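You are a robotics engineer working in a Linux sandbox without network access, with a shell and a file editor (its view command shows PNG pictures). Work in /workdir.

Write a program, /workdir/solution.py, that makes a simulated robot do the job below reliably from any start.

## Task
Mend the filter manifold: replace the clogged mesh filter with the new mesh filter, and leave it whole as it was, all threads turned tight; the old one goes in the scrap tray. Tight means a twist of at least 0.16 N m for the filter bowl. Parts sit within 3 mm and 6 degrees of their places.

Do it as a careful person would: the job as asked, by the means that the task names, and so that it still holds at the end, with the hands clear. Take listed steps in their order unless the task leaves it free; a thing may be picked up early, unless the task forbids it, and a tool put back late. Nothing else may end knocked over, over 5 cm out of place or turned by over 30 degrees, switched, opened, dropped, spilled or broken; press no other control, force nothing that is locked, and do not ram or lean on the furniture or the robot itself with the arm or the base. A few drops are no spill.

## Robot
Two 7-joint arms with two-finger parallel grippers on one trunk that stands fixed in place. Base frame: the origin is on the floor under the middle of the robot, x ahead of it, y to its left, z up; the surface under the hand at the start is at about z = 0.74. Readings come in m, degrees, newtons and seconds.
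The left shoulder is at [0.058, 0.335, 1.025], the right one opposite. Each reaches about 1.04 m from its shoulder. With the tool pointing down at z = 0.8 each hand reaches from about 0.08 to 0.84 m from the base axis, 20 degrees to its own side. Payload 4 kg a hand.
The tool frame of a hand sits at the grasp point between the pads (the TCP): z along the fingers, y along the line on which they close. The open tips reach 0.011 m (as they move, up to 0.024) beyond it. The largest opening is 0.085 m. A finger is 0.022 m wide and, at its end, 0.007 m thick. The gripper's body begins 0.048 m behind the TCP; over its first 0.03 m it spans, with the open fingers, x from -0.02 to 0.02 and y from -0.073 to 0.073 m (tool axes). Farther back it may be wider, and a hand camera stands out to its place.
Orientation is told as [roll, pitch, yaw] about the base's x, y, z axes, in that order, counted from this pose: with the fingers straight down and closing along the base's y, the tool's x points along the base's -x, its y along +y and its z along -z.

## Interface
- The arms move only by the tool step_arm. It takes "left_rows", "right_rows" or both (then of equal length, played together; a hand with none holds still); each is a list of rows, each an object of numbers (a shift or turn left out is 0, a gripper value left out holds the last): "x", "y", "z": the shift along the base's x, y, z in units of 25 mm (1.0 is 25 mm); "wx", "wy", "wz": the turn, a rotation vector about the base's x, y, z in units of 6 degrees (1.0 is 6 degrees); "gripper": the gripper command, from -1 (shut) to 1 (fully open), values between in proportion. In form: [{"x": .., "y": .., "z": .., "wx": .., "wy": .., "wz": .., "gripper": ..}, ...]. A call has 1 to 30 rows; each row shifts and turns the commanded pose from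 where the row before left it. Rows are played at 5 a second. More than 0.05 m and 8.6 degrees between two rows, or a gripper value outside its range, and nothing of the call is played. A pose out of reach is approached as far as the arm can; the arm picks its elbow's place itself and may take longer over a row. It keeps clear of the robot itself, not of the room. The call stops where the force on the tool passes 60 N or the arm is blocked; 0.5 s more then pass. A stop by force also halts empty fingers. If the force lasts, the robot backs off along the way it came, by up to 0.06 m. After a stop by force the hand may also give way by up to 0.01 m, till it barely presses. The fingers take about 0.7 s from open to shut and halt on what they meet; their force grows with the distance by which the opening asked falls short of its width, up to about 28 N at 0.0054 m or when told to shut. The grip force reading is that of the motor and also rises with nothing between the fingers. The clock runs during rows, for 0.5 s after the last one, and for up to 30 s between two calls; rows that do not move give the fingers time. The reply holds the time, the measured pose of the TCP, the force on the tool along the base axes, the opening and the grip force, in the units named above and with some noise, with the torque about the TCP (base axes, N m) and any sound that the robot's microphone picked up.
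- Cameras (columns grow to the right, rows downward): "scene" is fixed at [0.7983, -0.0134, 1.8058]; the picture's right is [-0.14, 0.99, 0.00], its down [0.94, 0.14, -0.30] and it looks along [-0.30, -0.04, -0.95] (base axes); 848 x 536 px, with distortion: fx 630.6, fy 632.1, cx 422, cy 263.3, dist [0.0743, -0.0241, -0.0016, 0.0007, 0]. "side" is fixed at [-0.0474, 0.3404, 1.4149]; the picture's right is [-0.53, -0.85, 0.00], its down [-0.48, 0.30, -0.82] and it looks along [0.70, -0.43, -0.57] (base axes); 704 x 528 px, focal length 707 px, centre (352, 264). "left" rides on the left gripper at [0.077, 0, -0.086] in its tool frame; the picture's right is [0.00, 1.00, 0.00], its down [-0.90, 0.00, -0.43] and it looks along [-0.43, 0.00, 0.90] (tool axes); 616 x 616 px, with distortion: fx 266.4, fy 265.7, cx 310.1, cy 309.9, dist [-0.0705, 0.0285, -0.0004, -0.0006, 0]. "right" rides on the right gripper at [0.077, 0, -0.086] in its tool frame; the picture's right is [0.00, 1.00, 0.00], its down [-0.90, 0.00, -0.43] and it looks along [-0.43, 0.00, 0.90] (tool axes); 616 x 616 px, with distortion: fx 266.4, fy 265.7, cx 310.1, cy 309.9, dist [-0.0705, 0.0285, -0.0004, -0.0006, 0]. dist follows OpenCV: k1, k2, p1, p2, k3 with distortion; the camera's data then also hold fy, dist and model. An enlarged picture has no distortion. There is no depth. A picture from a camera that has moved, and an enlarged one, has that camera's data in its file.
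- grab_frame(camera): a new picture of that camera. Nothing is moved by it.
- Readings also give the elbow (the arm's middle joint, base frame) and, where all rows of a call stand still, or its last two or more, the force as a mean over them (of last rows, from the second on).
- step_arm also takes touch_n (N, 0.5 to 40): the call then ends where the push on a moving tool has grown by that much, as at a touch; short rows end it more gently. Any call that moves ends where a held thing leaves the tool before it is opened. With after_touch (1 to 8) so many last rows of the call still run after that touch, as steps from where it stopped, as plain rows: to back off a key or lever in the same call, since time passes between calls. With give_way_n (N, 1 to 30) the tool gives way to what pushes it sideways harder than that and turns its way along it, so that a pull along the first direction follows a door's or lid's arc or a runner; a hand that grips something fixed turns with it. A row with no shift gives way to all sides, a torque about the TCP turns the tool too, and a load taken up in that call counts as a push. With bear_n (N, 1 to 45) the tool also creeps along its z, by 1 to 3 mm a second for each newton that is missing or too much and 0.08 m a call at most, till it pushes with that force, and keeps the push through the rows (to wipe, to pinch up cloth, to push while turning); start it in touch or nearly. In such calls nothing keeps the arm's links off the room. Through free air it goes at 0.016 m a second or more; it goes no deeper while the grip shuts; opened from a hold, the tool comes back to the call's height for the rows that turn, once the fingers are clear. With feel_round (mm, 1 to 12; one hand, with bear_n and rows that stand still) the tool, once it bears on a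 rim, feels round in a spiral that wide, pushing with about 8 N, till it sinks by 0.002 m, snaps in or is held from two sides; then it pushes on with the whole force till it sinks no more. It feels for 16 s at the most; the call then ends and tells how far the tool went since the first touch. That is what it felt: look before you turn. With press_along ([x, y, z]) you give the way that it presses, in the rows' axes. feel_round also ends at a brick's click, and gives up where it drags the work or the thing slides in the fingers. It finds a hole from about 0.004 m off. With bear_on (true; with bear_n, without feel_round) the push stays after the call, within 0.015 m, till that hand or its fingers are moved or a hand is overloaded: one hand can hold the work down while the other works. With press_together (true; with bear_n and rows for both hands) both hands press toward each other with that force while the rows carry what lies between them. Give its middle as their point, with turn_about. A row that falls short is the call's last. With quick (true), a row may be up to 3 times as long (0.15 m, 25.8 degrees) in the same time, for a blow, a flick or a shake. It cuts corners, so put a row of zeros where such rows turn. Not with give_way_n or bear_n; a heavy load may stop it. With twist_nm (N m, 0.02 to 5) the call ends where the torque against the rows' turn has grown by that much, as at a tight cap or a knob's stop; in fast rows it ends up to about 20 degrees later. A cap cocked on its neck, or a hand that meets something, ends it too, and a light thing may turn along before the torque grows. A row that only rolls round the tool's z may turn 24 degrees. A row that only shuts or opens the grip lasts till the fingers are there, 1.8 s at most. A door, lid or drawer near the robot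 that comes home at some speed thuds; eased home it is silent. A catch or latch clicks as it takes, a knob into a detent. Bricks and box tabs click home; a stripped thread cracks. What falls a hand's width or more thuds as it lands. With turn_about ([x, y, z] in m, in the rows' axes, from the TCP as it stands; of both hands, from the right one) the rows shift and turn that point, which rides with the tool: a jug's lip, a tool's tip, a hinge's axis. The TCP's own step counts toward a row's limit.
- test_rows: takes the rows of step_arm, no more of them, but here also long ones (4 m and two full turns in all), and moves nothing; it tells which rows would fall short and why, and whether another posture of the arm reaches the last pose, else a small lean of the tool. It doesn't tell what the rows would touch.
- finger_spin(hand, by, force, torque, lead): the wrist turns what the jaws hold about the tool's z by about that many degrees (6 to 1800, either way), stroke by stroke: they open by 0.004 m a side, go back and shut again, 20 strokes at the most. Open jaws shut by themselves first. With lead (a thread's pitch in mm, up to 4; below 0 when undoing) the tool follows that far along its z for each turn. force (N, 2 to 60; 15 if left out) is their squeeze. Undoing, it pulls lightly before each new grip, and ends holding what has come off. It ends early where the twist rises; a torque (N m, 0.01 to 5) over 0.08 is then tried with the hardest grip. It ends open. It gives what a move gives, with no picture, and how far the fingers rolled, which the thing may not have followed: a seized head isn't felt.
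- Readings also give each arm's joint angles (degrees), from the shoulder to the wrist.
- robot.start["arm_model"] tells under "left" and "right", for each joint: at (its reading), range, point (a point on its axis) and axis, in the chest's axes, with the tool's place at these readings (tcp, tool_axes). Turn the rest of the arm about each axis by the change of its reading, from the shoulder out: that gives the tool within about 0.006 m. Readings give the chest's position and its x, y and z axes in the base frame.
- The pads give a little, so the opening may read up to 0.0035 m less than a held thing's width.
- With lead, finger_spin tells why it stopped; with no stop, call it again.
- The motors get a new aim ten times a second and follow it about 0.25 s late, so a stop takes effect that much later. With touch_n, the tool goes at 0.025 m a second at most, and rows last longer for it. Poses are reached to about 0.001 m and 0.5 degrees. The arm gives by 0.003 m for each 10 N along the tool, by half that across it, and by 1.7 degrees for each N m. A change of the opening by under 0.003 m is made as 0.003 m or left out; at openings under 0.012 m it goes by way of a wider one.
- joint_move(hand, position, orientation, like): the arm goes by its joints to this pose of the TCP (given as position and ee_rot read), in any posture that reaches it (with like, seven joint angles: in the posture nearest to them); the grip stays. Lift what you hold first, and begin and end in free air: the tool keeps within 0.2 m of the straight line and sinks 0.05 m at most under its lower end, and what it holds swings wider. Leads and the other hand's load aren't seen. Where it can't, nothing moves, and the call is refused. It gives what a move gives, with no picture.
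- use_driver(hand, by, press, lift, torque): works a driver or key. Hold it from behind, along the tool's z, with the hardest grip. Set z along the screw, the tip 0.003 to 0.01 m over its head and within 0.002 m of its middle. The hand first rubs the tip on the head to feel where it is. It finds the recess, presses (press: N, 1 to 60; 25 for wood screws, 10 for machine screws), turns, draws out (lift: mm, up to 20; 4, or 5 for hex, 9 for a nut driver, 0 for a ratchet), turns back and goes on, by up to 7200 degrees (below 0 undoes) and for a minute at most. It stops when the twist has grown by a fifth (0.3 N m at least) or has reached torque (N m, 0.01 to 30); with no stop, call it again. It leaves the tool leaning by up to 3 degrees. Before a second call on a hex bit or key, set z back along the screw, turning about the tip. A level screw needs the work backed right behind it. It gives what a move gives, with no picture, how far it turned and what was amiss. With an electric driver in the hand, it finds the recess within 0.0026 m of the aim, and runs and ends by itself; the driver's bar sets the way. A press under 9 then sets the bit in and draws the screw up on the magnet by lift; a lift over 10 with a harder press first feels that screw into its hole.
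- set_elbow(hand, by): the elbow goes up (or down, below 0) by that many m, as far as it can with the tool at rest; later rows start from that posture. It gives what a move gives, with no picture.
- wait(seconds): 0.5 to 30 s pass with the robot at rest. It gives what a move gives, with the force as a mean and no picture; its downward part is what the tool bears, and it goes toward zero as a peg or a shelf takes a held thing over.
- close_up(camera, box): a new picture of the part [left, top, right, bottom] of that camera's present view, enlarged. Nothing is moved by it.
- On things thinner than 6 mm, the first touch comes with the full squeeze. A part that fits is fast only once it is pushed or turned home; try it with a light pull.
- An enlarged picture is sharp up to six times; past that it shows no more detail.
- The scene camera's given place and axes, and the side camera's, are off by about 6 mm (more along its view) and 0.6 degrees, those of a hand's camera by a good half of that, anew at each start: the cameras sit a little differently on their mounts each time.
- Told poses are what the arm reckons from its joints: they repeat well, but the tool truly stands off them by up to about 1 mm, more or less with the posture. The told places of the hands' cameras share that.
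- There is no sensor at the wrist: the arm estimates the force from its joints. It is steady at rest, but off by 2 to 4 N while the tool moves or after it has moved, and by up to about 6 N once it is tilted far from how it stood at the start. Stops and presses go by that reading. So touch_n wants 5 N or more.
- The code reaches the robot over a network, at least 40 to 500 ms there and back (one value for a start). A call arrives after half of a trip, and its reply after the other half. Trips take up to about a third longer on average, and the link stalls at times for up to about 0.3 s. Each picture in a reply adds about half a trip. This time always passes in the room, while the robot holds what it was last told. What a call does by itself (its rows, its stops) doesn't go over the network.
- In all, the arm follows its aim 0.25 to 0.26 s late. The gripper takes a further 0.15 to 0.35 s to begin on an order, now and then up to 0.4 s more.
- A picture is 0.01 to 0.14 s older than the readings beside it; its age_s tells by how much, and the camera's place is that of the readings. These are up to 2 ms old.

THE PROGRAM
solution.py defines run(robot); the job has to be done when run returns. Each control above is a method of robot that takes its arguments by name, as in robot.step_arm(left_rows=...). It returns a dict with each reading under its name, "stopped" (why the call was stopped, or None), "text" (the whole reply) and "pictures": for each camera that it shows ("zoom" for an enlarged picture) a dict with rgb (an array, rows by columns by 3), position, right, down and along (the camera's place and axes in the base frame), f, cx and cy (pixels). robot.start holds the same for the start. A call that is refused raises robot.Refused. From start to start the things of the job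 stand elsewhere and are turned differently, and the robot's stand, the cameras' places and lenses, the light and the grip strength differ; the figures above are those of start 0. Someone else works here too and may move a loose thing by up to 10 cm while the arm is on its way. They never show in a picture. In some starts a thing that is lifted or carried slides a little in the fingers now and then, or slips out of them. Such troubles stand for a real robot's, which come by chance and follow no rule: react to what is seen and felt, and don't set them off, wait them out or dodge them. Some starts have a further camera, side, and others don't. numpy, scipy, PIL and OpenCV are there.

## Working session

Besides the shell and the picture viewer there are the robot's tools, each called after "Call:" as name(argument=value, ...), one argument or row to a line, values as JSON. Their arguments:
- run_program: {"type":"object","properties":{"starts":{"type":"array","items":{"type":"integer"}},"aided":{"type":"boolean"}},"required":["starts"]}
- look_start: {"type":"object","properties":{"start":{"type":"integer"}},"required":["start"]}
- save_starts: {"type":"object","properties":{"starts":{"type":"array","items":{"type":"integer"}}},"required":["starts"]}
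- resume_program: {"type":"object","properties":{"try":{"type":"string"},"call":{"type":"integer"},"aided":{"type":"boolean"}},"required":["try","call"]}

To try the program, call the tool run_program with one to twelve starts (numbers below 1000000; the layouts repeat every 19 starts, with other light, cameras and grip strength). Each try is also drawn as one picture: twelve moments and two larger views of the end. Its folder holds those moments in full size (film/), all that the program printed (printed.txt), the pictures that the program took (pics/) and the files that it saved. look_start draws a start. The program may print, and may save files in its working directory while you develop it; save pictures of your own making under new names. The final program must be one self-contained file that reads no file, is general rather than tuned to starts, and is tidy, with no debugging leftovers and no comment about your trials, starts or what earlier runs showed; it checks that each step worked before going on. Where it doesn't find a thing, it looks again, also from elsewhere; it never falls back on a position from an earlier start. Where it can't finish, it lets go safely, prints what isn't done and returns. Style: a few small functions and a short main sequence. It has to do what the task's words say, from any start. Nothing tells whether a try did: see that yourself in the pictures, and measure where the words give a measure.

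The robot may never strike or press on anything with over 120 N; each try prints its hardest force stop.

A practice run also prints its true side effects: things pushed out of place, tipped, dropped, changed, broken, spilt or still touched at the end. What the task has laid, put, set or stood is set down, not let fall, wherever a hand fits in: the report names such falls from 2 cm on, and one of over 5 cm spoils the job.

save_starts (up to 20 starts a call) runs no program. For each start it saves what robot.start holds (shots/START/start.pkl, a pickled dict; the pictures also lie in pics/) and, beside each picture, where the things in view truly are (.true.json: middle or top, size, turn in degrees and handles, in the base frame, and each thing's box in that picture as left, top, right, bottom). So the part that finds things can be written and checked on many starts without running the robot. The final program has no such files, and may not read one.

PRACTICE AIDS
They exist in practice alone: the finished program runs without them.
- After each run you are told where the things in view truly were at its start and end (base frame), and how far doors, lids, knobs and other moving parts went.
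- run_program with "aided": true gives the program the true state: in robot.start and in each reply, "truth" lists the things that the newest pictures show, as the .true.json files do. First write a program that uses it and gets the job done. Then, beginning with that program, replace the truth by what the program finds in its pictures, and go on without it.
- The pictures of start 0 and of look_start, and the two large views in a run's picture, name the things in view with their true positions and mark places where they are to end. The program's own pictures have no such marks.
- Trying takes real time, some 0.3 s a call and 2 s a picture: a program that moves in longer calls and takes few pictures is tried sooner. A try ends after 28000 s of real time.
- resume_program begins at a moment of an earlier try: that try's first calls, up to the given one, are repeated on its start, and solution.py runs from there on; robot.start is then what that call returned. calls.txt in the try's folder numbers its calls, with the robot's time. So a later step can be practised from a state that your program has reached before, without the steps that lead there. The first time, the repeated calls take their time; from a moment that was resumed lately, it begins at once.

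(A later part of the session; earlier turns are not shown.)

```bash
                                  np.abs(angle(forearm, axes[..., 2]) - 70) / 42, angle(hinge, -axes[..., 1]) / 158])

    def step(self, rows, **options):
        """Play rows; tell whether they all ran."""
        for first in range(0, len(rows), 30):
            self.reply = self.robot.step_arm(**{f'{self.side}_rows': rows[first:first + 30]}, **options)
            if self.reply['stopped']:
                return False
        return True

    def follow(self, poses, pace=0.03, **options):
        """Go through the poses; tell whether nothing stopped the hand."""
        path = np.vstack([self.pose, poses])
        path[:, 3] = np.unwrap(path[:, 3], period=360)
        path = resampled(path, pace, 7.5)
        axes = Rotation.from_matrix([self.axes, *tool_axes(path[1:])])
        turns = (axes[1:] * axes[:-1].inv()).as_rotvec(degrees=True)
        steps = np.c_[np.diff(path[:, :3], axis=0) / 0.025, turns / 6]
        return self.step([dict(zip(('x', 'y', 'z', 'wx', 'wy', 'wz'), row)) for row in steps.tolist()], **options)

    def at_height(self, z):
        return np.r_[self.position[:2], z, self.pose[3:]]

    def lower(self, pose, beyond=0, slack=0.003):
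        """Go down to a pose, or a little beyond, till something is met; tell whether the hand got there."""
        while True:
            before = self.position[2]
            free = self.follow([pose - beyond * np.eye(5)[2]], 0.005, touch_n=7)
            if free or self.position[2] - pose[2] < slack:
                return True
            if before - self.position[2] < 0.003:
                return False

    def roll(self, degrees):
        rows = int(abs(degrees) / 23.5) + 1
        return self.step([{'wz': degrees / rows / 6}] * rows)

    def jaws(self, gap):
        self.step([{'gripper': 2 * gap / FULL_GAP - 1}])

    def go_home(self):
        self.jaws(FULL_GAP)
        self.reply = self.robot.joint_move(hand=self.side, position=self.home[:3].tolist(),
                                           orientation=[0, 0, float(self.home[3])], like=[-43, 4, -17, 89, 1, 87, 156])

    def camera(self):
        mount = np.array([[0, -0.903, -0.43], [1, 0, 0], [0, -0.43, 0.903]])
        return View(self.position + self.axes @ [0.077, 0, -0.086], self.axes @ mount,
                    self.lens['f'], np.array([self.lens['cx'], self.lens['cy']]))

    def faces(self, point):
        camera = self.camera()
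        return (np.abs(camera.project(point) - [310, 200]) < [220, 120]).all() and length(point - camera.origin) < 0.5

    def view(self, point=None, radius=None):
        """A picture taken at rest: of all that the camera sees, or enlarged round a point."""
        self.reply = self.robot.wait(seconds=0.5)
        size = len(self.lens['rgb'])
        middle, half = np.full(2, size / 2), size / 2
        if point is not None:
            half = np.clip(radius / self.camera().pixel_size(point), size / 12, half)
            middle = np.clip(self.camera().project(point), half, size - half)
        box = np.round(np.r_[middle - half, middle + half]).astype(int).tolist()
        picture = self.robot.close_up(camera=self.side, box=box)['pictures']['zoom']
        view = View(np.array(picture['position']), np.column_stack([picture[k] for k in ('right', 'down', 'along')]),
                    picture['f'], np.array([picture['cx'], picture['cy']]),
                    (picture['rgb'] * self.balance).astype(np.float32),
                    np.ones(picture['rgb'].shape[:2], np.float32)).mounted(self.mount)
        for box in gripper_boxes(self.gap)[:8]:
            fill(view.free, view.project(self.position + grid(*box + [-0.0012, 0.0012]) @ self.axes.T), 0)
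        return view

    def calibrate(self):
        """Look at the bench from all round, to learn the camera's colour cast and how it sits."""
        station = np.array([0.48, 0.15 * self.sign, 1.0])
        self.follow([[0.42, 0.05 * self.sign, 1.05, 0, 25]], 0.045)
        views = [self.view()]
        self.follow([np.r_[station, self.yaw_at(station, 45), 0]])
        for turn in (90, 90, 90, -270):
            views.append(self.view())
            self.roll(self.sign * turn)
        bench = np.median([view.rgb[:len(view.rgb) // 2] for view in views], axis=(0, 1, 2))
        self.balance = np.float32([0.85, 1, 0.8] / bench)
        views = [replace(view, rgb=view.rgb * self.balance) for view in views]
        self.mount = mount_error(views)
        self.first_views = [view.mounted(self.mount) for view in views]

    def route(self, start, end, body, heights):
        """A path that climbs once, just enough to clear the map, and that the arm can follow; or None."""
        short = wrapped(end[3] - start[3])
        for share, turn in product((None, 0.5, 0, 1), (short, short - np.copysign(360, short))):
            stops = [start, np.r_[end[:3], start[3] + turn, end[4]]]
            if share is not None:
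                stops.insert(1, np.array([0.5, 0.15 * self.sign, 0.95, start[3] + share * turn, 0]))
            path = resampled(stops, 0.012, 4)
            z = np.maximum(path[:, 2], lowest(path, body, heights) + HEADROOM)
            z = np.maximum.reduce([z, np.r_[z[1:], 0], np.r_[0, z[:-1]]])
            path[:, 2] = np.minimum(np.maximum.accumulate(z), np.maximum.accumulate(z[::-1])[::-1])
            if self.strain(path).max() < max(1.02, self.strain(path[0]) + 0.02):
                return np.vstack([path, np.r_[end[:3], path[-1, 3:]]])
        return None


# ---------------------------------------------------------------- grasps

class Hold(NamedTuple):
    """A part in the jaws, with its place in the tool frame."""
    part: Part
    place: Place

    def poses(self, spots, yaws, lean):
        """Poses that rest the part on the spots, its axis leaning so far from upright toward the yaw."""
        tilt = wrapped(bearing(-self.place.axis[::-2]) * -1 - lean)
        poses = np.array([np.r_[spot, yaw, tilt] for spot, yaw in product(spots, yaws)])
        poses[:, :3] += (self.part.radius if lean else self.part.half) * UP - tool_axes(poses) @ self.place.centre
        return poses


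def hold_at(part, place, position, axes):
    return Hold(part, Place((place.centre - position) @ axes, place.axis @ axes))


def grasps(part, place, tilt):
    """Poses that pinch the part at this tilt, with the finger tips short of what it rests or will rest on."""
    yaws = range(0, 360, 15) if place.stands else bearing(place.axis) + np.array([0, 180])
    for yaw in yaws:
        axes = tool_axes(np.array([0, 0, 0, yaw, tilt]))
        tip = part.hold * place.axis + 0.015 * axes[:, 2]
        for up in (place.axis, UP):
            tip += up * max(0, 0.003 - part.extent(place.axis, up) - tip @ up + 0.011 * abs(axes[:, 0] @ up))
        yield np.r_[place.centre + tip - tip_reach(part.width) * axes[:, 2], yaw, tilt]


class Goal(NamedTuple):
    name: str
    spots: Callable  # points on which a part may be set down there, the best first
    has: Callable  # whether a part is there


class Plan(NamedTuple):
    grasp: np.ndarray
    opening: float
    spot: np.ndarray
    yaw: float
    lean: float


# ---------------------------------------------------------------- the job

class Job:
    def __init__(self, robot):
        self.hands = [Hand(robot, 'right'), Hand(robot, 'left')]
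        self.hand = self.hands[0]
        self.fixtures = np.full(MAP_SHAPE, BENCH, np.float32)
        self.places = {}
        self.axis = self.tray = self.bare = self.tight_height = self.held = None
        self.aside = Goal('set aside', self.bench_spots, self.is_aside)
        self.scrap = Goal('in the scrap tray', self.tray_spots, self.is_in_tray)
        self.manifold = Goal('on the manifold', self.seat_spots, self.is_seated)

    # where things are and where they go

    def heights(self, margin=0, without=()):
        heights = self.fixtures.copy()
        for part, place in self.places.items():
            if part not in without:
                build_up(heights, part.outline(place))
        if self.tray:
            middle, yaw, (x, y) = self.tray
            for turn, out, side in ((0, x, y), (90, y, x), (180, x, y), (270, y, x)):
                build_up(heights, slab(middle, yaw + turn, (out - 0.005, out), (-side, side), TRAY_RIM))
        return cv2.dilate(heights, disc(2 * margin / MAP_CELL))

    def seat(self, part):
        return Place(self.axis + part.seat * UP, UP)

    def seat_spots(self, part):
        return [self.axis + (part.seat - part.half) * UP]

    def tray_spots(self, part):
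        middle, yaw, _ = self.tray
        offsets = sorted(grid(*[(0, -0.025, 0.025)] * 2), key=length)
        return middle + TRAY_FLOOR * UP + np.array(offsets) @ [heading(yaw), heading(yaw + 90)]

    def bench_spots(self, part):
        spots = self.bare[look_up(self.heights(0.08, [part]), self.bare) < BENCH + 0.001]
        handy = self.axis + 0.16 * heading(bearing(self.hand.shoulder - self.axis))
        return spots[np.argsort(length((spots - handy)[:, :2]))[:12]]

    def is_seated(self, part):
        centre, axis = self.places[part]
        return length(centre - self.seat(part).centre) < 0.01 and axis[2] > 0.97

    def is_aside(self, part):
        return length(self.places[part].centre[:2] - self.axis[:2]) > 0.04

    def is_in_tray(self, part):
        middle, yaw, halves = self.tray
        offset = (self.places[part].centre - middle) @ np.transpose([heading(yaw), heading(yaw + 90)])
        return (np.abs(offset) < halves - 0.01).all() and self.places[part].centre[2] < 0.79

    # getting about

    def clearance(self, held):
        """The points that travel with the hand and the map that they must stay over."""
        if held:
            body = np.vstack([gripper_points(held.part.width), held.part.outline(held.place)])
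            return body, self.heights(MARGIN, [held.part])
        return gripper_points(FULL_GAP, 0.045), np.maximum(self.heights(MARGIN), BENCH + 2 * BOWL.half)

    def above(self, poses, held):
        """The poses, lifted to where the hand can travel."""
        lifted = poses.copy()
        lifted[..., 2] = np.maximum(poses[..., 2], lowest(poses, *self.clearance(held)) + HEADROOM)
        return lifted

    def check_hold(self):
        if self.held and not self.hand.holds(self.held.part):
            raise Mishap(f'the {self.held.part.name} slipped out')

    def rise(self):
        clear = self.above(self.hand.pose, self.held)
        free = clear[2] < self.hand.position[2] + 0.002 or self.hand.follow([clear], 0.012 if self.held else 0.025)
        self.check_hold()
        if not free:
            raise Mishap('the hand could not rise')

    def travel(self, pose):
        self.rise()
        path = self.hand.route(self.hand.pose, pose, *self.clearance(self.held))
        if path is None:
            raise Mishap('the arm has no way to get there')
        free = self.hand.follow(path, 0.03 if self.held else 0.04)
        if free and length(self.hand.position - pose[:3]) > 0.001:
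            free = self.hand.follow([pose])
        self.check_hold()
        if not free or length(self.hand.position - pose[:3]) > 0.005:
            raise Mishap('the hand did not get there')

    def use(self, hand):
        if hand is not self.hand:
            self.travel(self.hand.home)
            self.hand = hand
        if not hand.first_views:
            hand.calibrate()

    def face(self, point, distance, turn, tilt=0):
        """Go where the camera faces a point, about at this turn and tilt of the hand; tell whether it could."""
        changes = grid(range(-30, 31, 15), range(-60, 51, 10))
        poses = np.c_[np.zeros((len(changes), 3)), changes + [self.hand.yaw_at(point, turn), 0]]
        poses[:, :3] = point - distance * tool_axes(poses)[..., 2]
        lifted = self.above(poses, None)
        costs = np.abs(changes - [0, tilt]) @ [1 / 30, 1 / 15] + (lifted - poses)[:, 2] / 0.04
        costs[(self.hand.strain(lifted) > 1) | (lifted[:, 2] > poses[:, 2] + 0.1)] = np.inf
        if costs.min() == np.inf:
            return False
        self.travel(lifted[costs.argmin()])
        return True

    # finding the parts

    def sight(self, part, point):
        return Sight(part, self.hand.view(point, 0.025 + 1.3 * part.half), point)

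    def inspect(self, part, guess, heights):
        """Look at a place from all sides; note where the part is, if it is there."""
        sights = [self.sight(part, guess.centre) for turn in (45, 135, 225, 315)
                  if self.face(guess.centre, 0.13, turn, 20 if part is SPRING else 0)]
        if not sights:
            return False
        place = recognise(sights, [guess, *(other for sight in sights for other in sight.guesses(heights))])
        if belief(sights, place) < 0.55:
            return False
        if part is not BOWL and place.axis[2] < 0:
            place = Place(place.centre, -place.axis)
        self.places[part] = place
        return True

    def candidates(self, part, near, heights):
        """Places that look like the part, from pictures that cover the bench outward from a point."""
        cells = grid(np.arange(0.2, 1, 0.05), np.arange(-0.8, 0.81, 0.05), [BENCH])
        cells = cells[np.argsort(length((cells - near)[:, :2]))]
        cells = cells[look_up(heights, cells) < BLOCK_TOP + 0.02]
        for hand, spread, turn in product(self.hands, (0.3, 2), (45, 180)):
            self.use(hand)
            unseen, placed = cells[length((cells - near)[:, :2]) < spread], False
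            while len(unseen):
                point, unseen = unseen[0], unseen[1:]
                placed = placed and hand.faces(point) or self.face(point, 0.27, turn)
                if placed:
                    sight = Sight(part, hand.view(point, 0.09 + 3.5 * part.half), point)
                    places = [fit_resting([sight], place) for place in sight.guesses(heights) if sight.match(place) > 0.3]
                    yield from sorted((p for p in places if belief([sight], p) > 0.4), key=lambda p: -belief([sight], p))
                    around = np.vstack([unseen, point])[:, None] + grid(*[(-0.02 - part.half, 0, 0.02 + part.half)] * 2, [0])
                    unseen = unseen[sight.view.sample(sight.view.free, around).min(1)[:-1] < 0.5]

    def find(self, part, near, *guesses, floor=BENCH):
        """Find a part at one of the guessed places, or else anywhere on the bench."""
        self.places.pop(part, None)
        heights, tried = np.maximum(self.heights(), floor), []
        for places in (guesses, self.candidates(part, near, heights)):
            for place in places:
                if all(length(place.centre - centre) > 0.02 for centre in tried):
                    if self.inspect(part, place, heights):
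                        return
                    tried.append(place.centre)
        raise Unfinished(f'the {part.name} is nowhere in reach')

    def glance(self, part):
        """Check from where the hand is that a part is at its place, and correct that place."""
        place = self.places[part]
        sight = self.sight(part, place.centre)
        if not self.is_seated(part):
            place = self.places[part] = fit_resting([sight], place)
        if sight.match(place, 0.5) < (0.35 if self.is_seated(part) else 0.55):
            raise Mishap(f'the {part.name} is not at its place')

    def find_tray(self):
        near = self.tray[0] if self.tray else self.axis
        for distance, turn in product((0.2, 0.32), (45, 180, 315)):
            tray = self.face(near + BENCH * UP, distance, turn) and see_tray(self.hand.view())
            if tray:
                self.tray = tray
                return
        raise Unfinished('the scrap tray is not in sight')

    def survey(self):
        for hand in reversed(self.hands):
            hand.go_home()
        self.use(self.hand)
        views = self.hand.first_views
        for corners in [slab(np.zeros(3), 0, (-0.1, 0.17), (-0.6, 0.6), 0.9), *see_leaflet(views[0])]:
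            build_up(self.fixtures, corners)
        self.find(BOWL, views[0].on_level(views[0].middle - [0, 120], BENCH), floor=BLOCK_TOP)
        self.axis, self.tight_height = self.places[BOWL].centre * [1, 1, 0], self.places[BOWL].centre[2]
        for corners in see_manifold(views, self.axis):
            build_up(self.fixtures, corners)
        self.places.update({part: self.seat(part) for part in (BOWL, SPRING, OLD)})
        self.bare = see_bare(views, self.axis + grid(*[np.arange(-0.3, 0.31, 0.03)] * 2, [BENCH]))
        self.tray = next(filter(None, map(see_tray, views)), None)
        if not self.tray:
            self.find_tray()
        self.find(NEW, self.axis)

    # moving the parts

    def usable(self, hand, poses, body, part, held):
        """For each pose, a cost that grows with strain and nearness to things; endless if it cannot be taken."""
        costs = np.maximum(hand.strain(poses), hand.strain(self.above(poses, held)))
        costs[costs > 1] = np.inf
        for margin, cost in ((0.003, np.inf), (0.012, 0.5)):
            costs[lowest(poses, body, self.heights(margin, self.sharing(part))) > poses[:, 2] - 0.001] += cost
        return costs

    def sharing(self, part):
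        return [part]

    def best_rest(self, hand, held, spots, lean, start):
        """Spot and yaw at which a held part is best set down, coming from a pose; None if there is none."""
        yaws = np.arange(0, 360, 15)
        poses = held.poses(spots, yaws, lean)
        if abs(poses[0, 4]) > 95:
            return None
        body = gripper_points(held.part.width, held.part.width + 0.012)
        costs = self.usable(hand, poses, body, held.part, held)
        costs += np.abs(wrapped(poses[:, 3] - start[3])) / 180 + np.repeat(np.arange(len(spots)), len(yaws)) / 10
        for i in np.argsort(costs)[:6]:
            if costs[i] < np.inf and hand.route(start, self.above(poses[i], held), *self.clearance(held)) is not None:
                return spots[i // len(yaws)], yaws[i % len(yaws)]
        return None

    def plan(self, hand, part, spots, lean, most_tilt):
        """The grasp with the least tilt, at both ends, from which the part can be set on one of the spots."""
        place, options = self.places[part], []
        axes = [place.axis] if part is BOWL or place.stands else [place.axis, -place.axis]
        for axis, tilt in product(axes, range(-70, 51, 10)):
            for grasp in grasps(part, Place(place.centre, axis), tilt):
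                held = hold_at(part, Place(place.centre, axis), grasp[:3], tool_axes(grasp))
                tilts = np.array([tilt, held.poses(spots[:1], [0], lean)[0, 4]])
                if abs(tilts[1]) <= most_tilt:
                    options.append((np.maximum(tilts, -1.3 * tilts) @ [0.02, 0.05], grasp, held))
        for play in (0.012, 0.005) if options else ():
            opening, poses = part.width + 2 * play, np.array([grasp for _, grasp, _ in options])
            costs = self.usable(hand, poses, gripper_points(part.width, opening), part, None)
            costs += np.abs(wrapped(poses[:, 3] - hand.pose[3])) / 180 + [cost for cost, _, _ in options]
            hopeless = []
            for i in np.argsort(costs)[:np.isfinite(costs).sum()]:
                cost, grasp, held = options[i]
                if hopeless.count(round(cost, 2)) < 2:
                    rest = self.best_rest(hand, held, spots, lean, self.above(grasp, held))
                    if rest:
                        self.places[part] = Place(place.centre, tool_axes(grasp) @ held.place.axis)
                        return Plan(grasp, opening, *rest, lean)
                    hopeless.append(round(cost, 2))
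        return None

    def choose(self, part, goal):
        """A hand and a plan that take the part to its goal, or to where it is better placed for that."""
        there, bench = goal.spots(part), self.bench_spots(part)
        ways = [(there, 0, 32), (there, 0, 95), (bench, 0, 95), (bench, 90, 60), (bench, -90, 60)]
        if not (self.places[part].stands and self.places[part].axis[2] > 0):
            ways.insert(1, (bench, 0, 62))
        for way, hand in product(ways, sorted(self.hands, key=lambda hand: hand is not self.hands[0])):
            plan = len(way[0]) and self.plan(hand, part, *way)
            if plan:
                return hand, plan
        raise Unfinished(f'no hand can take the {part.name} as it lies')

    def pick(self, part, plan):
        hand, planned = self.hand, self.places[part]
        self.travel(self.above(plan.grasp, None))
        self.glance(part)
        seen = self.places[part]
        if length(seen.centre - planned.centre) > 0.006 or angle(seen.axis, planned.axis) > 8:
            raise Mishap(f'the {part.name} has moved')
        turn = 0 if seen.stands else wrapped(bearing(seen.axis) - bearing(planned.axis))
        grasp = plan.grasp + np.r_[seen.centre - planned.centre, turn, 0]
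        hand.jaws(plan.opening)
        if not (hand.follow([self.above(grasp, None)]) and hand.lower(grasp)):
            raise Mishap(f'something is in the way of the {part.name}')
        hand.jaws(0)
        if not hand.holds(part):
            raise Mishap(f'the jaws missed the {part.name}')
        centre, axis = hold_at(part, self.places.pop(part), hand.position, hand.axes).place
        self.held = Hold(part, Place(centre * [1, 0, 1], unit(axis * [1, 0, 1])))

    def check_grip(self):
        """See how the held part sits in the jaws, which it may have slid or swung in."""
        (part, (centre, axis)), hand = self.held, self.hand
        place = Place(hand.position + hand.axes @ centre, hand.axes @ axis)
        sight, pivot = self.sight(part, place.centre), hand.axes[:, 1]
        place = fit([sight], place, [0.008 * place.axis, 0.002 * np.cross(pivot, place.axis)], [4 * pivot])
        self.check_hold()
        if sight.match(place, 0.4) > 0.5:
            self.held = hold_at(part, place, hand.position, hand.axes)

    def set_down(self, spot, yaw, lean):
        hand, part = self.hand, self.held.part
        self.travel(self.above(self.held.poses([spot], [yaw], lean)[0], self.held))
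        self.check_grip()
        pose = self.held.poses([spot], [yaw], lean)[0]
        self.travel(self.above(pose, self.held))
        landed = hand.lower(pose, beyond=0.012, slack=0.006)
        self.check_hold()
        if not landed:
            raise Mishap(f'the {part.name} met something on its way down')
        axis = heading(yaw) * np.sign(lean) if lean else UP
        self.places[part], self.held = Place(spot + part.extent(axis) * UP, axis), None
        hand.jaws(part.width + 0.016)
        self.rise()
        hand.jaws(FULL_GAP)
        self.glance(part)

    def let_go(self):
        """Set down whatever the hand still holds, and lift the open hand clear."""
        hand = self.hand
        if self.held and hand.holds(self.held.part):
            try:
                self.rise()
                rest = self.best_rest(hand, self.held, self.bench_spots(self.held.part), 0, hand.pose)
                if rest:
                    self.set_down(*rest, 0)
            except Mishap:
                pass
        if self.held and hand.holds(self.held.part):
            hand.lower(hand.at_height(BENCH + 0.02))
        self.held = None
        hand.jaws(min(FULL_GAP, hand.gap + 0.016))
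        hand.follow([self.above(hand.pose, None)], 0.02)
        hand.jaws(FULL_GAP)

    def recover(self, part):
        """After a mishap, learn anew where the part is, and the spring that a falling bowl may have hit."""
        near = self.hand.position
        self.let_go()
        self.find(part, near, *([self.places[part]] if part in self.places else []), self.seat(part))
        if part is BOWL and not self.is_seated(BOWL) and NEW in self.places and self.is_seated(SPRING):
            self.find(SPRING, self.axis, self.seat(SPRING))

    def bring(self, parts, goal):
        """Move the parts to the goal in their order, till they are all there."""
        for _ in range(10 + len(parts)):
            part = next((part for part in parts if not goal.has(part)), None)
            if part is None:
                return
            try:
                hand, plan = self.choose(part, goal)
                self.use(hand)
                self.pick(part, plan)
                self.set_down(plan.spot, plan.yaw, plan.lean)
            except Mishap as mishap:
                print(f'Trying again: {mishap}.')
                self.recover(part)
        raise Unfinished(f'the {part.name} is not {goal.name}')

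    # the thread

    def straddle_bowl(self, turn, height):
        self.use(self.hands[0])
        centre = self.axis + height * UP
        pose = np.r_[centre + (BOWL.hold - 0.001) * UP, self.hand.yaw_at(centre, turn), 0]
        self.travel(self.above(pose, None))
        self.hand.jaws(BOWL.width + 0.02)
        if not self.hand.lower(pose):
            raise Unfinished('the jaws do not go round the filter bowl')
        return pose

    def stroke(self, pose, degrees, push=0):
        """Grip the bowl at this pose, press it down a little and turn it."""
        self.hand.follow([pose])
        self.hand.jaws(0)
        if not self.hand.holds(BOWL):
            raise Unfinished('the jaws do not hold the filter bowl')
        if push:
            self.hand.step([{'z': -push / 0.025}])
        self.hand.roll(degrees)

    def wind_back(self, degrees):
        self.hand.jaws(BOWL.width + 0.02)
        self.hand.roll(-degrees)

    def unscrew(self):
        """Turn the bowl till a light pull lifts it, and leave it resting on the neck."""
        hand, pose = self.hands[0], self.straddle_bowl(330, self.tight_height)
        for count in range(1, 10):
            self.stroke(pose, STROKE)
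            if count >= 5:
                resting = hand.pose
                free = hand.follow([hand.at_height(resting[2] + 0.012)], 0.003, touch_n=12)
                hand.follow([resting], 0.004)
                if free:
                    self.let_go()
                    return
            self.wind_back(STROKE)
            pose[2] += PITCH * STROKE / 360 * (count < 5)
        raise Unfinished('the filter bowl does not come off')

    def tighten(self):
        """Screw the bowl on till it takes the full twist; tell whether it then stands as low as it did."""
        hand, pose = self.hands[0], self.straddle_bowl(30, BOWL.seat)
        for _ in range(4):
            self.stroke(pose, -STROKE, push=0.0025)
            self.wind_back(-STROKE)
            pose[2] -= PITCH * STROKE / 360
        hand.roll(-60)
        for _ in range(6):
            hand.reply = hand.robot.finger_spin(hand=hand.side, by=360, force=30, torque=TWIST, lead=1000 * PITCH)
            if hand.reply['stopped'] and abs(hand.reply['fingers rolled']) < 6:
                break
        else:
            self.let_go()
            return False
        self.let_go()
        self.find(BOWL, self.axis, Place(self.axis + self.tight_height * UP, UP))
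        return abs(self.places[BOWL].centre[2] - self.tight_height) < 0.0025

    def reassemble(self):
        for _ in range(3):
            self.bring([NEW, SPRING, BOWL], self.manifold)
            if self.tighten():
                return
            self.unscrew()
            self.bring([BOWL], self.aside)
            self.find(SPRING, self.axis, self.seat(SPRING))
        raise Unfinished('the filter bowl is not tight')

    def withdraw(self):
        self.let_go()
        self.hand.follow([self.hand.at_height(self.hand.position[2] + 0.03)])


def run(robot):
    job = Job(robot)
    try:
        job.survey()
        job.unscrew()
        job.bring([BOWL, SPRING], job.aside)
        job.bring([OLD], job.scrap)
        job.reassemble()
        print('Done: the new filter is in, the bowl is tight and the old filter is in the scrap tray.')
    except (Unfinished, Mishap, robot.Refused) as reason:
        print(f'Not done: {reason}.')
    job.withdraw()
E
cat > dev/hooks.py <<'E'


# ======== dev hooks
import time as _time, pickle as _pickle, traceback as _tb, functools as _ft
_log = open('log.txt', 'w'); _T0 = _time.time(); _S = dict(job=None, truth={}, shots=[], depth=0)
def log(*a): print(*a, file=_log, flush=True)
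def _f(x):
    if isinstance(x, Part): return x.name.split()[0] if 'mesh' in x.name else x.name.split()[1]
    if isinstance(x, Place): return 'P(%s|%s)' % (_f(x.centre), _f(np.round(x.axis, 2)))
    if isinstance(x, Hand): return x.side
    if isinstance(x, Goal): return x.name
    if isinstance(x, np.ndarray):
        return '[' + ' '.join(('%.4f' % v).rstrip('0').replace('0.', '.', 1) if abs(v) < 1 else '%.3f' % v if abs(v) < 2 else '%.0f' % v for v in x) + ']' if x.ndim == 1 else 'arr%s' % (x.shape,)
    if isinstance(x, (list, tuple)): return '(' + ','.join(map(_f, x[:6])) + ')'
    if isinstance(x, float): return '%.4g' % x
    return str(x)[:60]
def _tr(part):
    t = _S['truth'].get(part.name); return t and (np.array(t['centre']), t['tilt'], t['yaw'])
def _err(part, place):
    t = _tr(part)
    return 'err %s tilt %.0f/%s yaw %.0f/%s' % (np.round((place.centre - t[0]) * 1e3, 1), angle(place.axis, UP), t[1], bearing(place.axis), t[2]) if t else ''
def _wrap(cls, name, after=None):
    f = getattr(cls, name)
    @_ft.wraps(f)
    def g(self, *a, **k):
        job = _S['job']; c0 = _time.process_time(); _S['depth'] += 1; r = None
        try:
            r = f(self, *a, **k); return r
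        except Exception as e:
            r = 'EXC ' + str(e); raise
        finally:
            _S['depth'] -= 1
            try: x = after(self, r, *a) if after else ''
            except Exception as e: x = 'hookerr %r' % e
            log(' ' * _S['depth'] + '%.0f/%.0f' % (job.hand.reply['clock'], _time.time() - _T0), name, ' '.join(map(_f, a)), '->', _f(r), x, 'cpu %.1f' % (_time.process_time() - c0))
    setattr(cls, name, g)
def _state(h): return '%s gap %.4f F%s j%s' % (_f(h.pose), h.gap, h.reply[h.side + '_contact_force'], np.round(h.reply[h.side + '_joint angles']).astype(int).tolist())
class _Spy:
    def __init__(s, robot): s._r = robot
    def __getattr__(s, n):
        v = getattr(s._r, n)
        if not callable(v) or n == 'Refused': return v
        def g(**k):
            if n == 'step_arm' and '_inject' in globals(): k = _inject(s._r, k) or k
            r = v(**k)
            if n == 'close_up':
                _S['truth'] = {t['name']: t for t in r.get('truth', []) if 'centre' in t}; _S['box'] = k['box']
            if r.get('stopped') or n == 'finger_spin': log('      STOP', n, str(r['stopped'])[:150], r.get('fingers rolled', ''), r.get('strokes', ''), _f(np.array(r[_S['job'].hand.side + '_position'])), r[_S['job'].hand.side + '_contact_force'], r[_S['job'].hand.side + '_torque'][2])
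            return r
        return g
_view = Hand.view
def _view2(self, *a):
    v = _view(self, *a); j = _S['job']
    _S['shots'].append(dict(origin=v.origin, axes=v.axes, focal=v.focal, middle=v.middle, balance=self.balance, args=a, pose=self.pose, tool=self.axes, gap=self.gap, truth=_S['truth'], clock=self.reply['clock'],
        jpg=cv2.imencode('.jpg', np.clip(v.rgb / self.balance + .5, 0, 255).astype(np.uint8), [1, 97])[1], free=cv2.imencode('.png', v.free.astype(np.uint8))[1],
        held=j.held and (j.held.part.name, tuple(j.held.place)), caller=[f.name for f in _tb.extract_stack() if f.name not in ('g', '_view2', 'sight', '<listcomp>')][-1]))
    return v
Hand.view = _view2
_sight = Job.sight
def _sight2(self, part, point):
    s = _S['sight'] = _sight(self, part, point); _S['shots'][-1]['part'] = part.name; return s
Job.sight = _sight2
_rec = recognise
def recognise(sights, guesses):
    p = _rec(sights, guesses); log('      recognise #%d' % (len(_S['shots']) - 1), _f(p), 'belief %.2f' % belief(sights, p), [(round(float(s.match(p)), 2), round(float(s.marks(p)), 2)) for s in sights], _err(sights[0].part, p)); return p
def _inhand(j, r):
    h = j.hand; p = Place(h.position + h.axes @ j.held.place.centre, h.axes @ j.held.place.axis)
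    return '#%d %s match %.2f %s' % (len(_S['shots']) - 1, _f(j.held.place), _S['sight'].match(p, .4), _err(j.held.part, p))
_wrap(Hand, 'go_home', lambda h, r: _state(h)); _wrap(Hand, 'calibrate', lambda h, r: '%s %s' % (np.round(h.mount[:3] * 1e3, 1), np.round(np.degrees(h.mount[3:]), 2)))
_wrap(Hand, 'lower', lambda h, r, *a: _state(h))
_wrap(Job, 'travel', lambda j, r, *a: _state(j.hand))
_wrap(Job, 'glance', lambda j, r, p: '#%d match %.2f marks %.2f %s' % (len(_S['shots']) - 1, _S['sight'].match(j.places[p], .5), _S['sight'].marks(j.places[p]), _err(p, j.places[p])))
_wrap(Job, 'check_grip', _inhand); _wrap(Job, 'pick', lambda j, r, *a: 'gap %.4f' % j.hand.gap)
_wrap(Job, 'survey', lambda j, r: 'tray %s bare %d' % (_f(j.tray), len(j.bare)))
_wrap(Job, 'tighten', lambda j, r: 'dz %.4f' % (j.places[BOWL].centre[2] - j.tight_height))
for _n in 'find choose set_down let_go recover unscrew find_tray'.split(): _wrap(Job, _n)
_init = Job.__init__
def _init2(self, robot): _S['job'] = self; _init(self, robot)
Job.__init__ = _init2
_run = run
def run(robot):
    try: _run(_Spy(robot))
    except Exception: log(_tb.format_exc()); print('CRASH', _tb.format_exc()[-300:])
    j = _S['job']
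    _pickle.dump(dict(shots=_S['shots'], fixtures=cv2.imencode('.png', np.round(j.fixtures * 1e4).astype(np.uint16))[1], axis=j.axis, tray=j.tray, bare=j.bare), open('shots.pkl', 'wb'))
E
cat > dev/t1.py <<'E'
import sys,time,pickle; sys.path.insert(0,'src'); sys.path.insert(0,'dev')
from main import *
from mt import montage
W=pickle.load(open('dev/W.pkl','rb')); Z=pickle.load(open('dev/Z.pkl','rb'))
from vis import tool_axes as ta
ims=[];M={}
for k,(P,tab,truth,poses) in W.items():
    z=[z for z in Z if z['run']==k]
    if not z: continue
    z=z[0]; vs=[]
    for p,(pos,rot) in zip(P,poses):
        v=View(p['position'],np.column_stack([p['right'],p['down'],p['along']]),p['f'],np.array([p['cx'],p['cy']]),(p['rgb']/tab*[.85,1,.8]).astype(np.float32),np.ones((616,616),np.float32)).mounted(z['mount'])
        for box in gripper_boxes(.085)[:8]: fill(v.free,v.project(pos+grid(*box+[-.0012,.0012])@ta(rot).T),0)
        vs.append(v)
    b=np.array(z['b'])*[1,1,0]; H=np.full(MAP_SHAPE,BENCH,np.float32)
    L=see_leaflet(vs[0]); Mn=see_manifold(vs,b); tr=next(filter(None,map(see_tray,vs)),None)
    for c in L+Mn: build_up(H,c)
    bare=see_bare(vs,b+grid(*[np.arange(-0.3,0.31,0.03)]*2,[BENCH]))
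    tt=[t for t in truth if t['name']=='scrap tray' and 'centre' in t]
    print(k,'leaf',len(L),'man yaw %.0f'%(bearing(Mn[0][2]-Mn[0][0])),'tray',tr and (np.round((tr[0]-tt[0]['centre'])[:2]*1e3) if tt else tr[0],round(tr[1]),np.round(tr[2]*2e3)),len(bare))
    im=P[0]['rgb'].copy()
    for c in L[::11]+Mn: cv2.polylines(im,[np.round(vs[0].project(c[[0,1,3,2]])).astype(np.int32)],True,(255,0,0))
    for q in vs[0].project(bare): cv2.circle(im,np.round(q).astype(int),1,(0,0,255))
    ims.append(im[100:550,100:550]); M[k]=dict(H=H.astype(np.float16),axis=b,tray=tr,bare=bare)
montage(ims[:12],4,450)
E
python dev/t1.py
```

```text
007_start0 leaf 34 man yaw -0 tray (array([0.59650049, 0.19528394, 0.        ]), 89, array([124., 143.])) 257
007_start12 leaf 34 man yaw 0 tray (array([0.59540015, 0.29605667, 0.        ]), 90, array([124., 144.])) 261
007_start15 leaf 34 man yaw -0 tray (array([0.54617462, 0.1943468 , 0.        ]), 89, array([124., 143.])) 257
007_start2 leaf 34 man yaw -0 tray (array([0.54543182, 0.19404089, 0.        ]), 90, array([125., 144.])) 239
007_start3 leaf 34 man yaw 0 tray (array([0.69405847, 0.19542381, 0.        ]), 0, array([139., 123.])) 246
007_start5 leaf 34 man yaw 0 tray (array([0.64537036, 0.19434291, 0.        ]), 90, array([124., 139.])) 255
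007_start6 leaf 34 man yaw 0 tray (array([0.64295251, 0.19581149, 0.        ]), 90, array([124., 141.])) 267
007_start8 leaf 34 man yaw -0 tray (array([0.59564569, 0.24587187, 0.        ]), 89, array([125., 142.])) 234
008_start1 leaf 34 man yaw 0 tray (array([0.64483209, 0.19621217, 0.        ]), 89, array([124., 142.])) 225
008_start10 leaf 34 man yaw -0 tray (array([0.69710327, 0.09599909, 0.        ]), 90, array([124., 138.])) 234
008_start11 leaf 34 man yaw -1 tray (array([6., 1.]), 88, array([126., 142.])) 224
008_start13 leaf 34 man yaw 0 tray (array([0.64603174, 0.24636465, 0.        ]), 0, array([142., 124.])) 228
008_start14 leaf 34 man yaw 0 tray (array([0.54664581, 0.19580943, 0.        ]), 90, array([125., 144.])) 258
008_start16 leaf 34 man yaw 0 tray (array([0.54617596, 0.1955238 , 0.        ]), 89, array([125., 143.])) 241
008_start17 leaf 34 man yaw 0 tray (array([0.59520227, 0.19345477, 0.        ]), 90, array([124., 142.])) 202
008_start18 leaf 34 man yaw -0 tray (array([0.59633728, 0.19454886, 0.        ]), 89, array([124., 143.])) 235
008_start19 leaf 34 man yaw 0 tray (array([0.59580206, 0.19717267, 0.        ]), 0, array([142., 125.])) 251
008_start4 leaf 34 man yaw 4 tray (array([-14.,   2.]), 3, array([145., 125.])) 241
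008_start7 leaf 34 man yaw 1 tray (array([-1.,  1.]), 90, array([125., 143.])) 251
008_start9 leaf 34 man yaw -1 tray (array([0.54533203, 0.24506644, 0.        ]), 90, array([123., 143.])) 192
```

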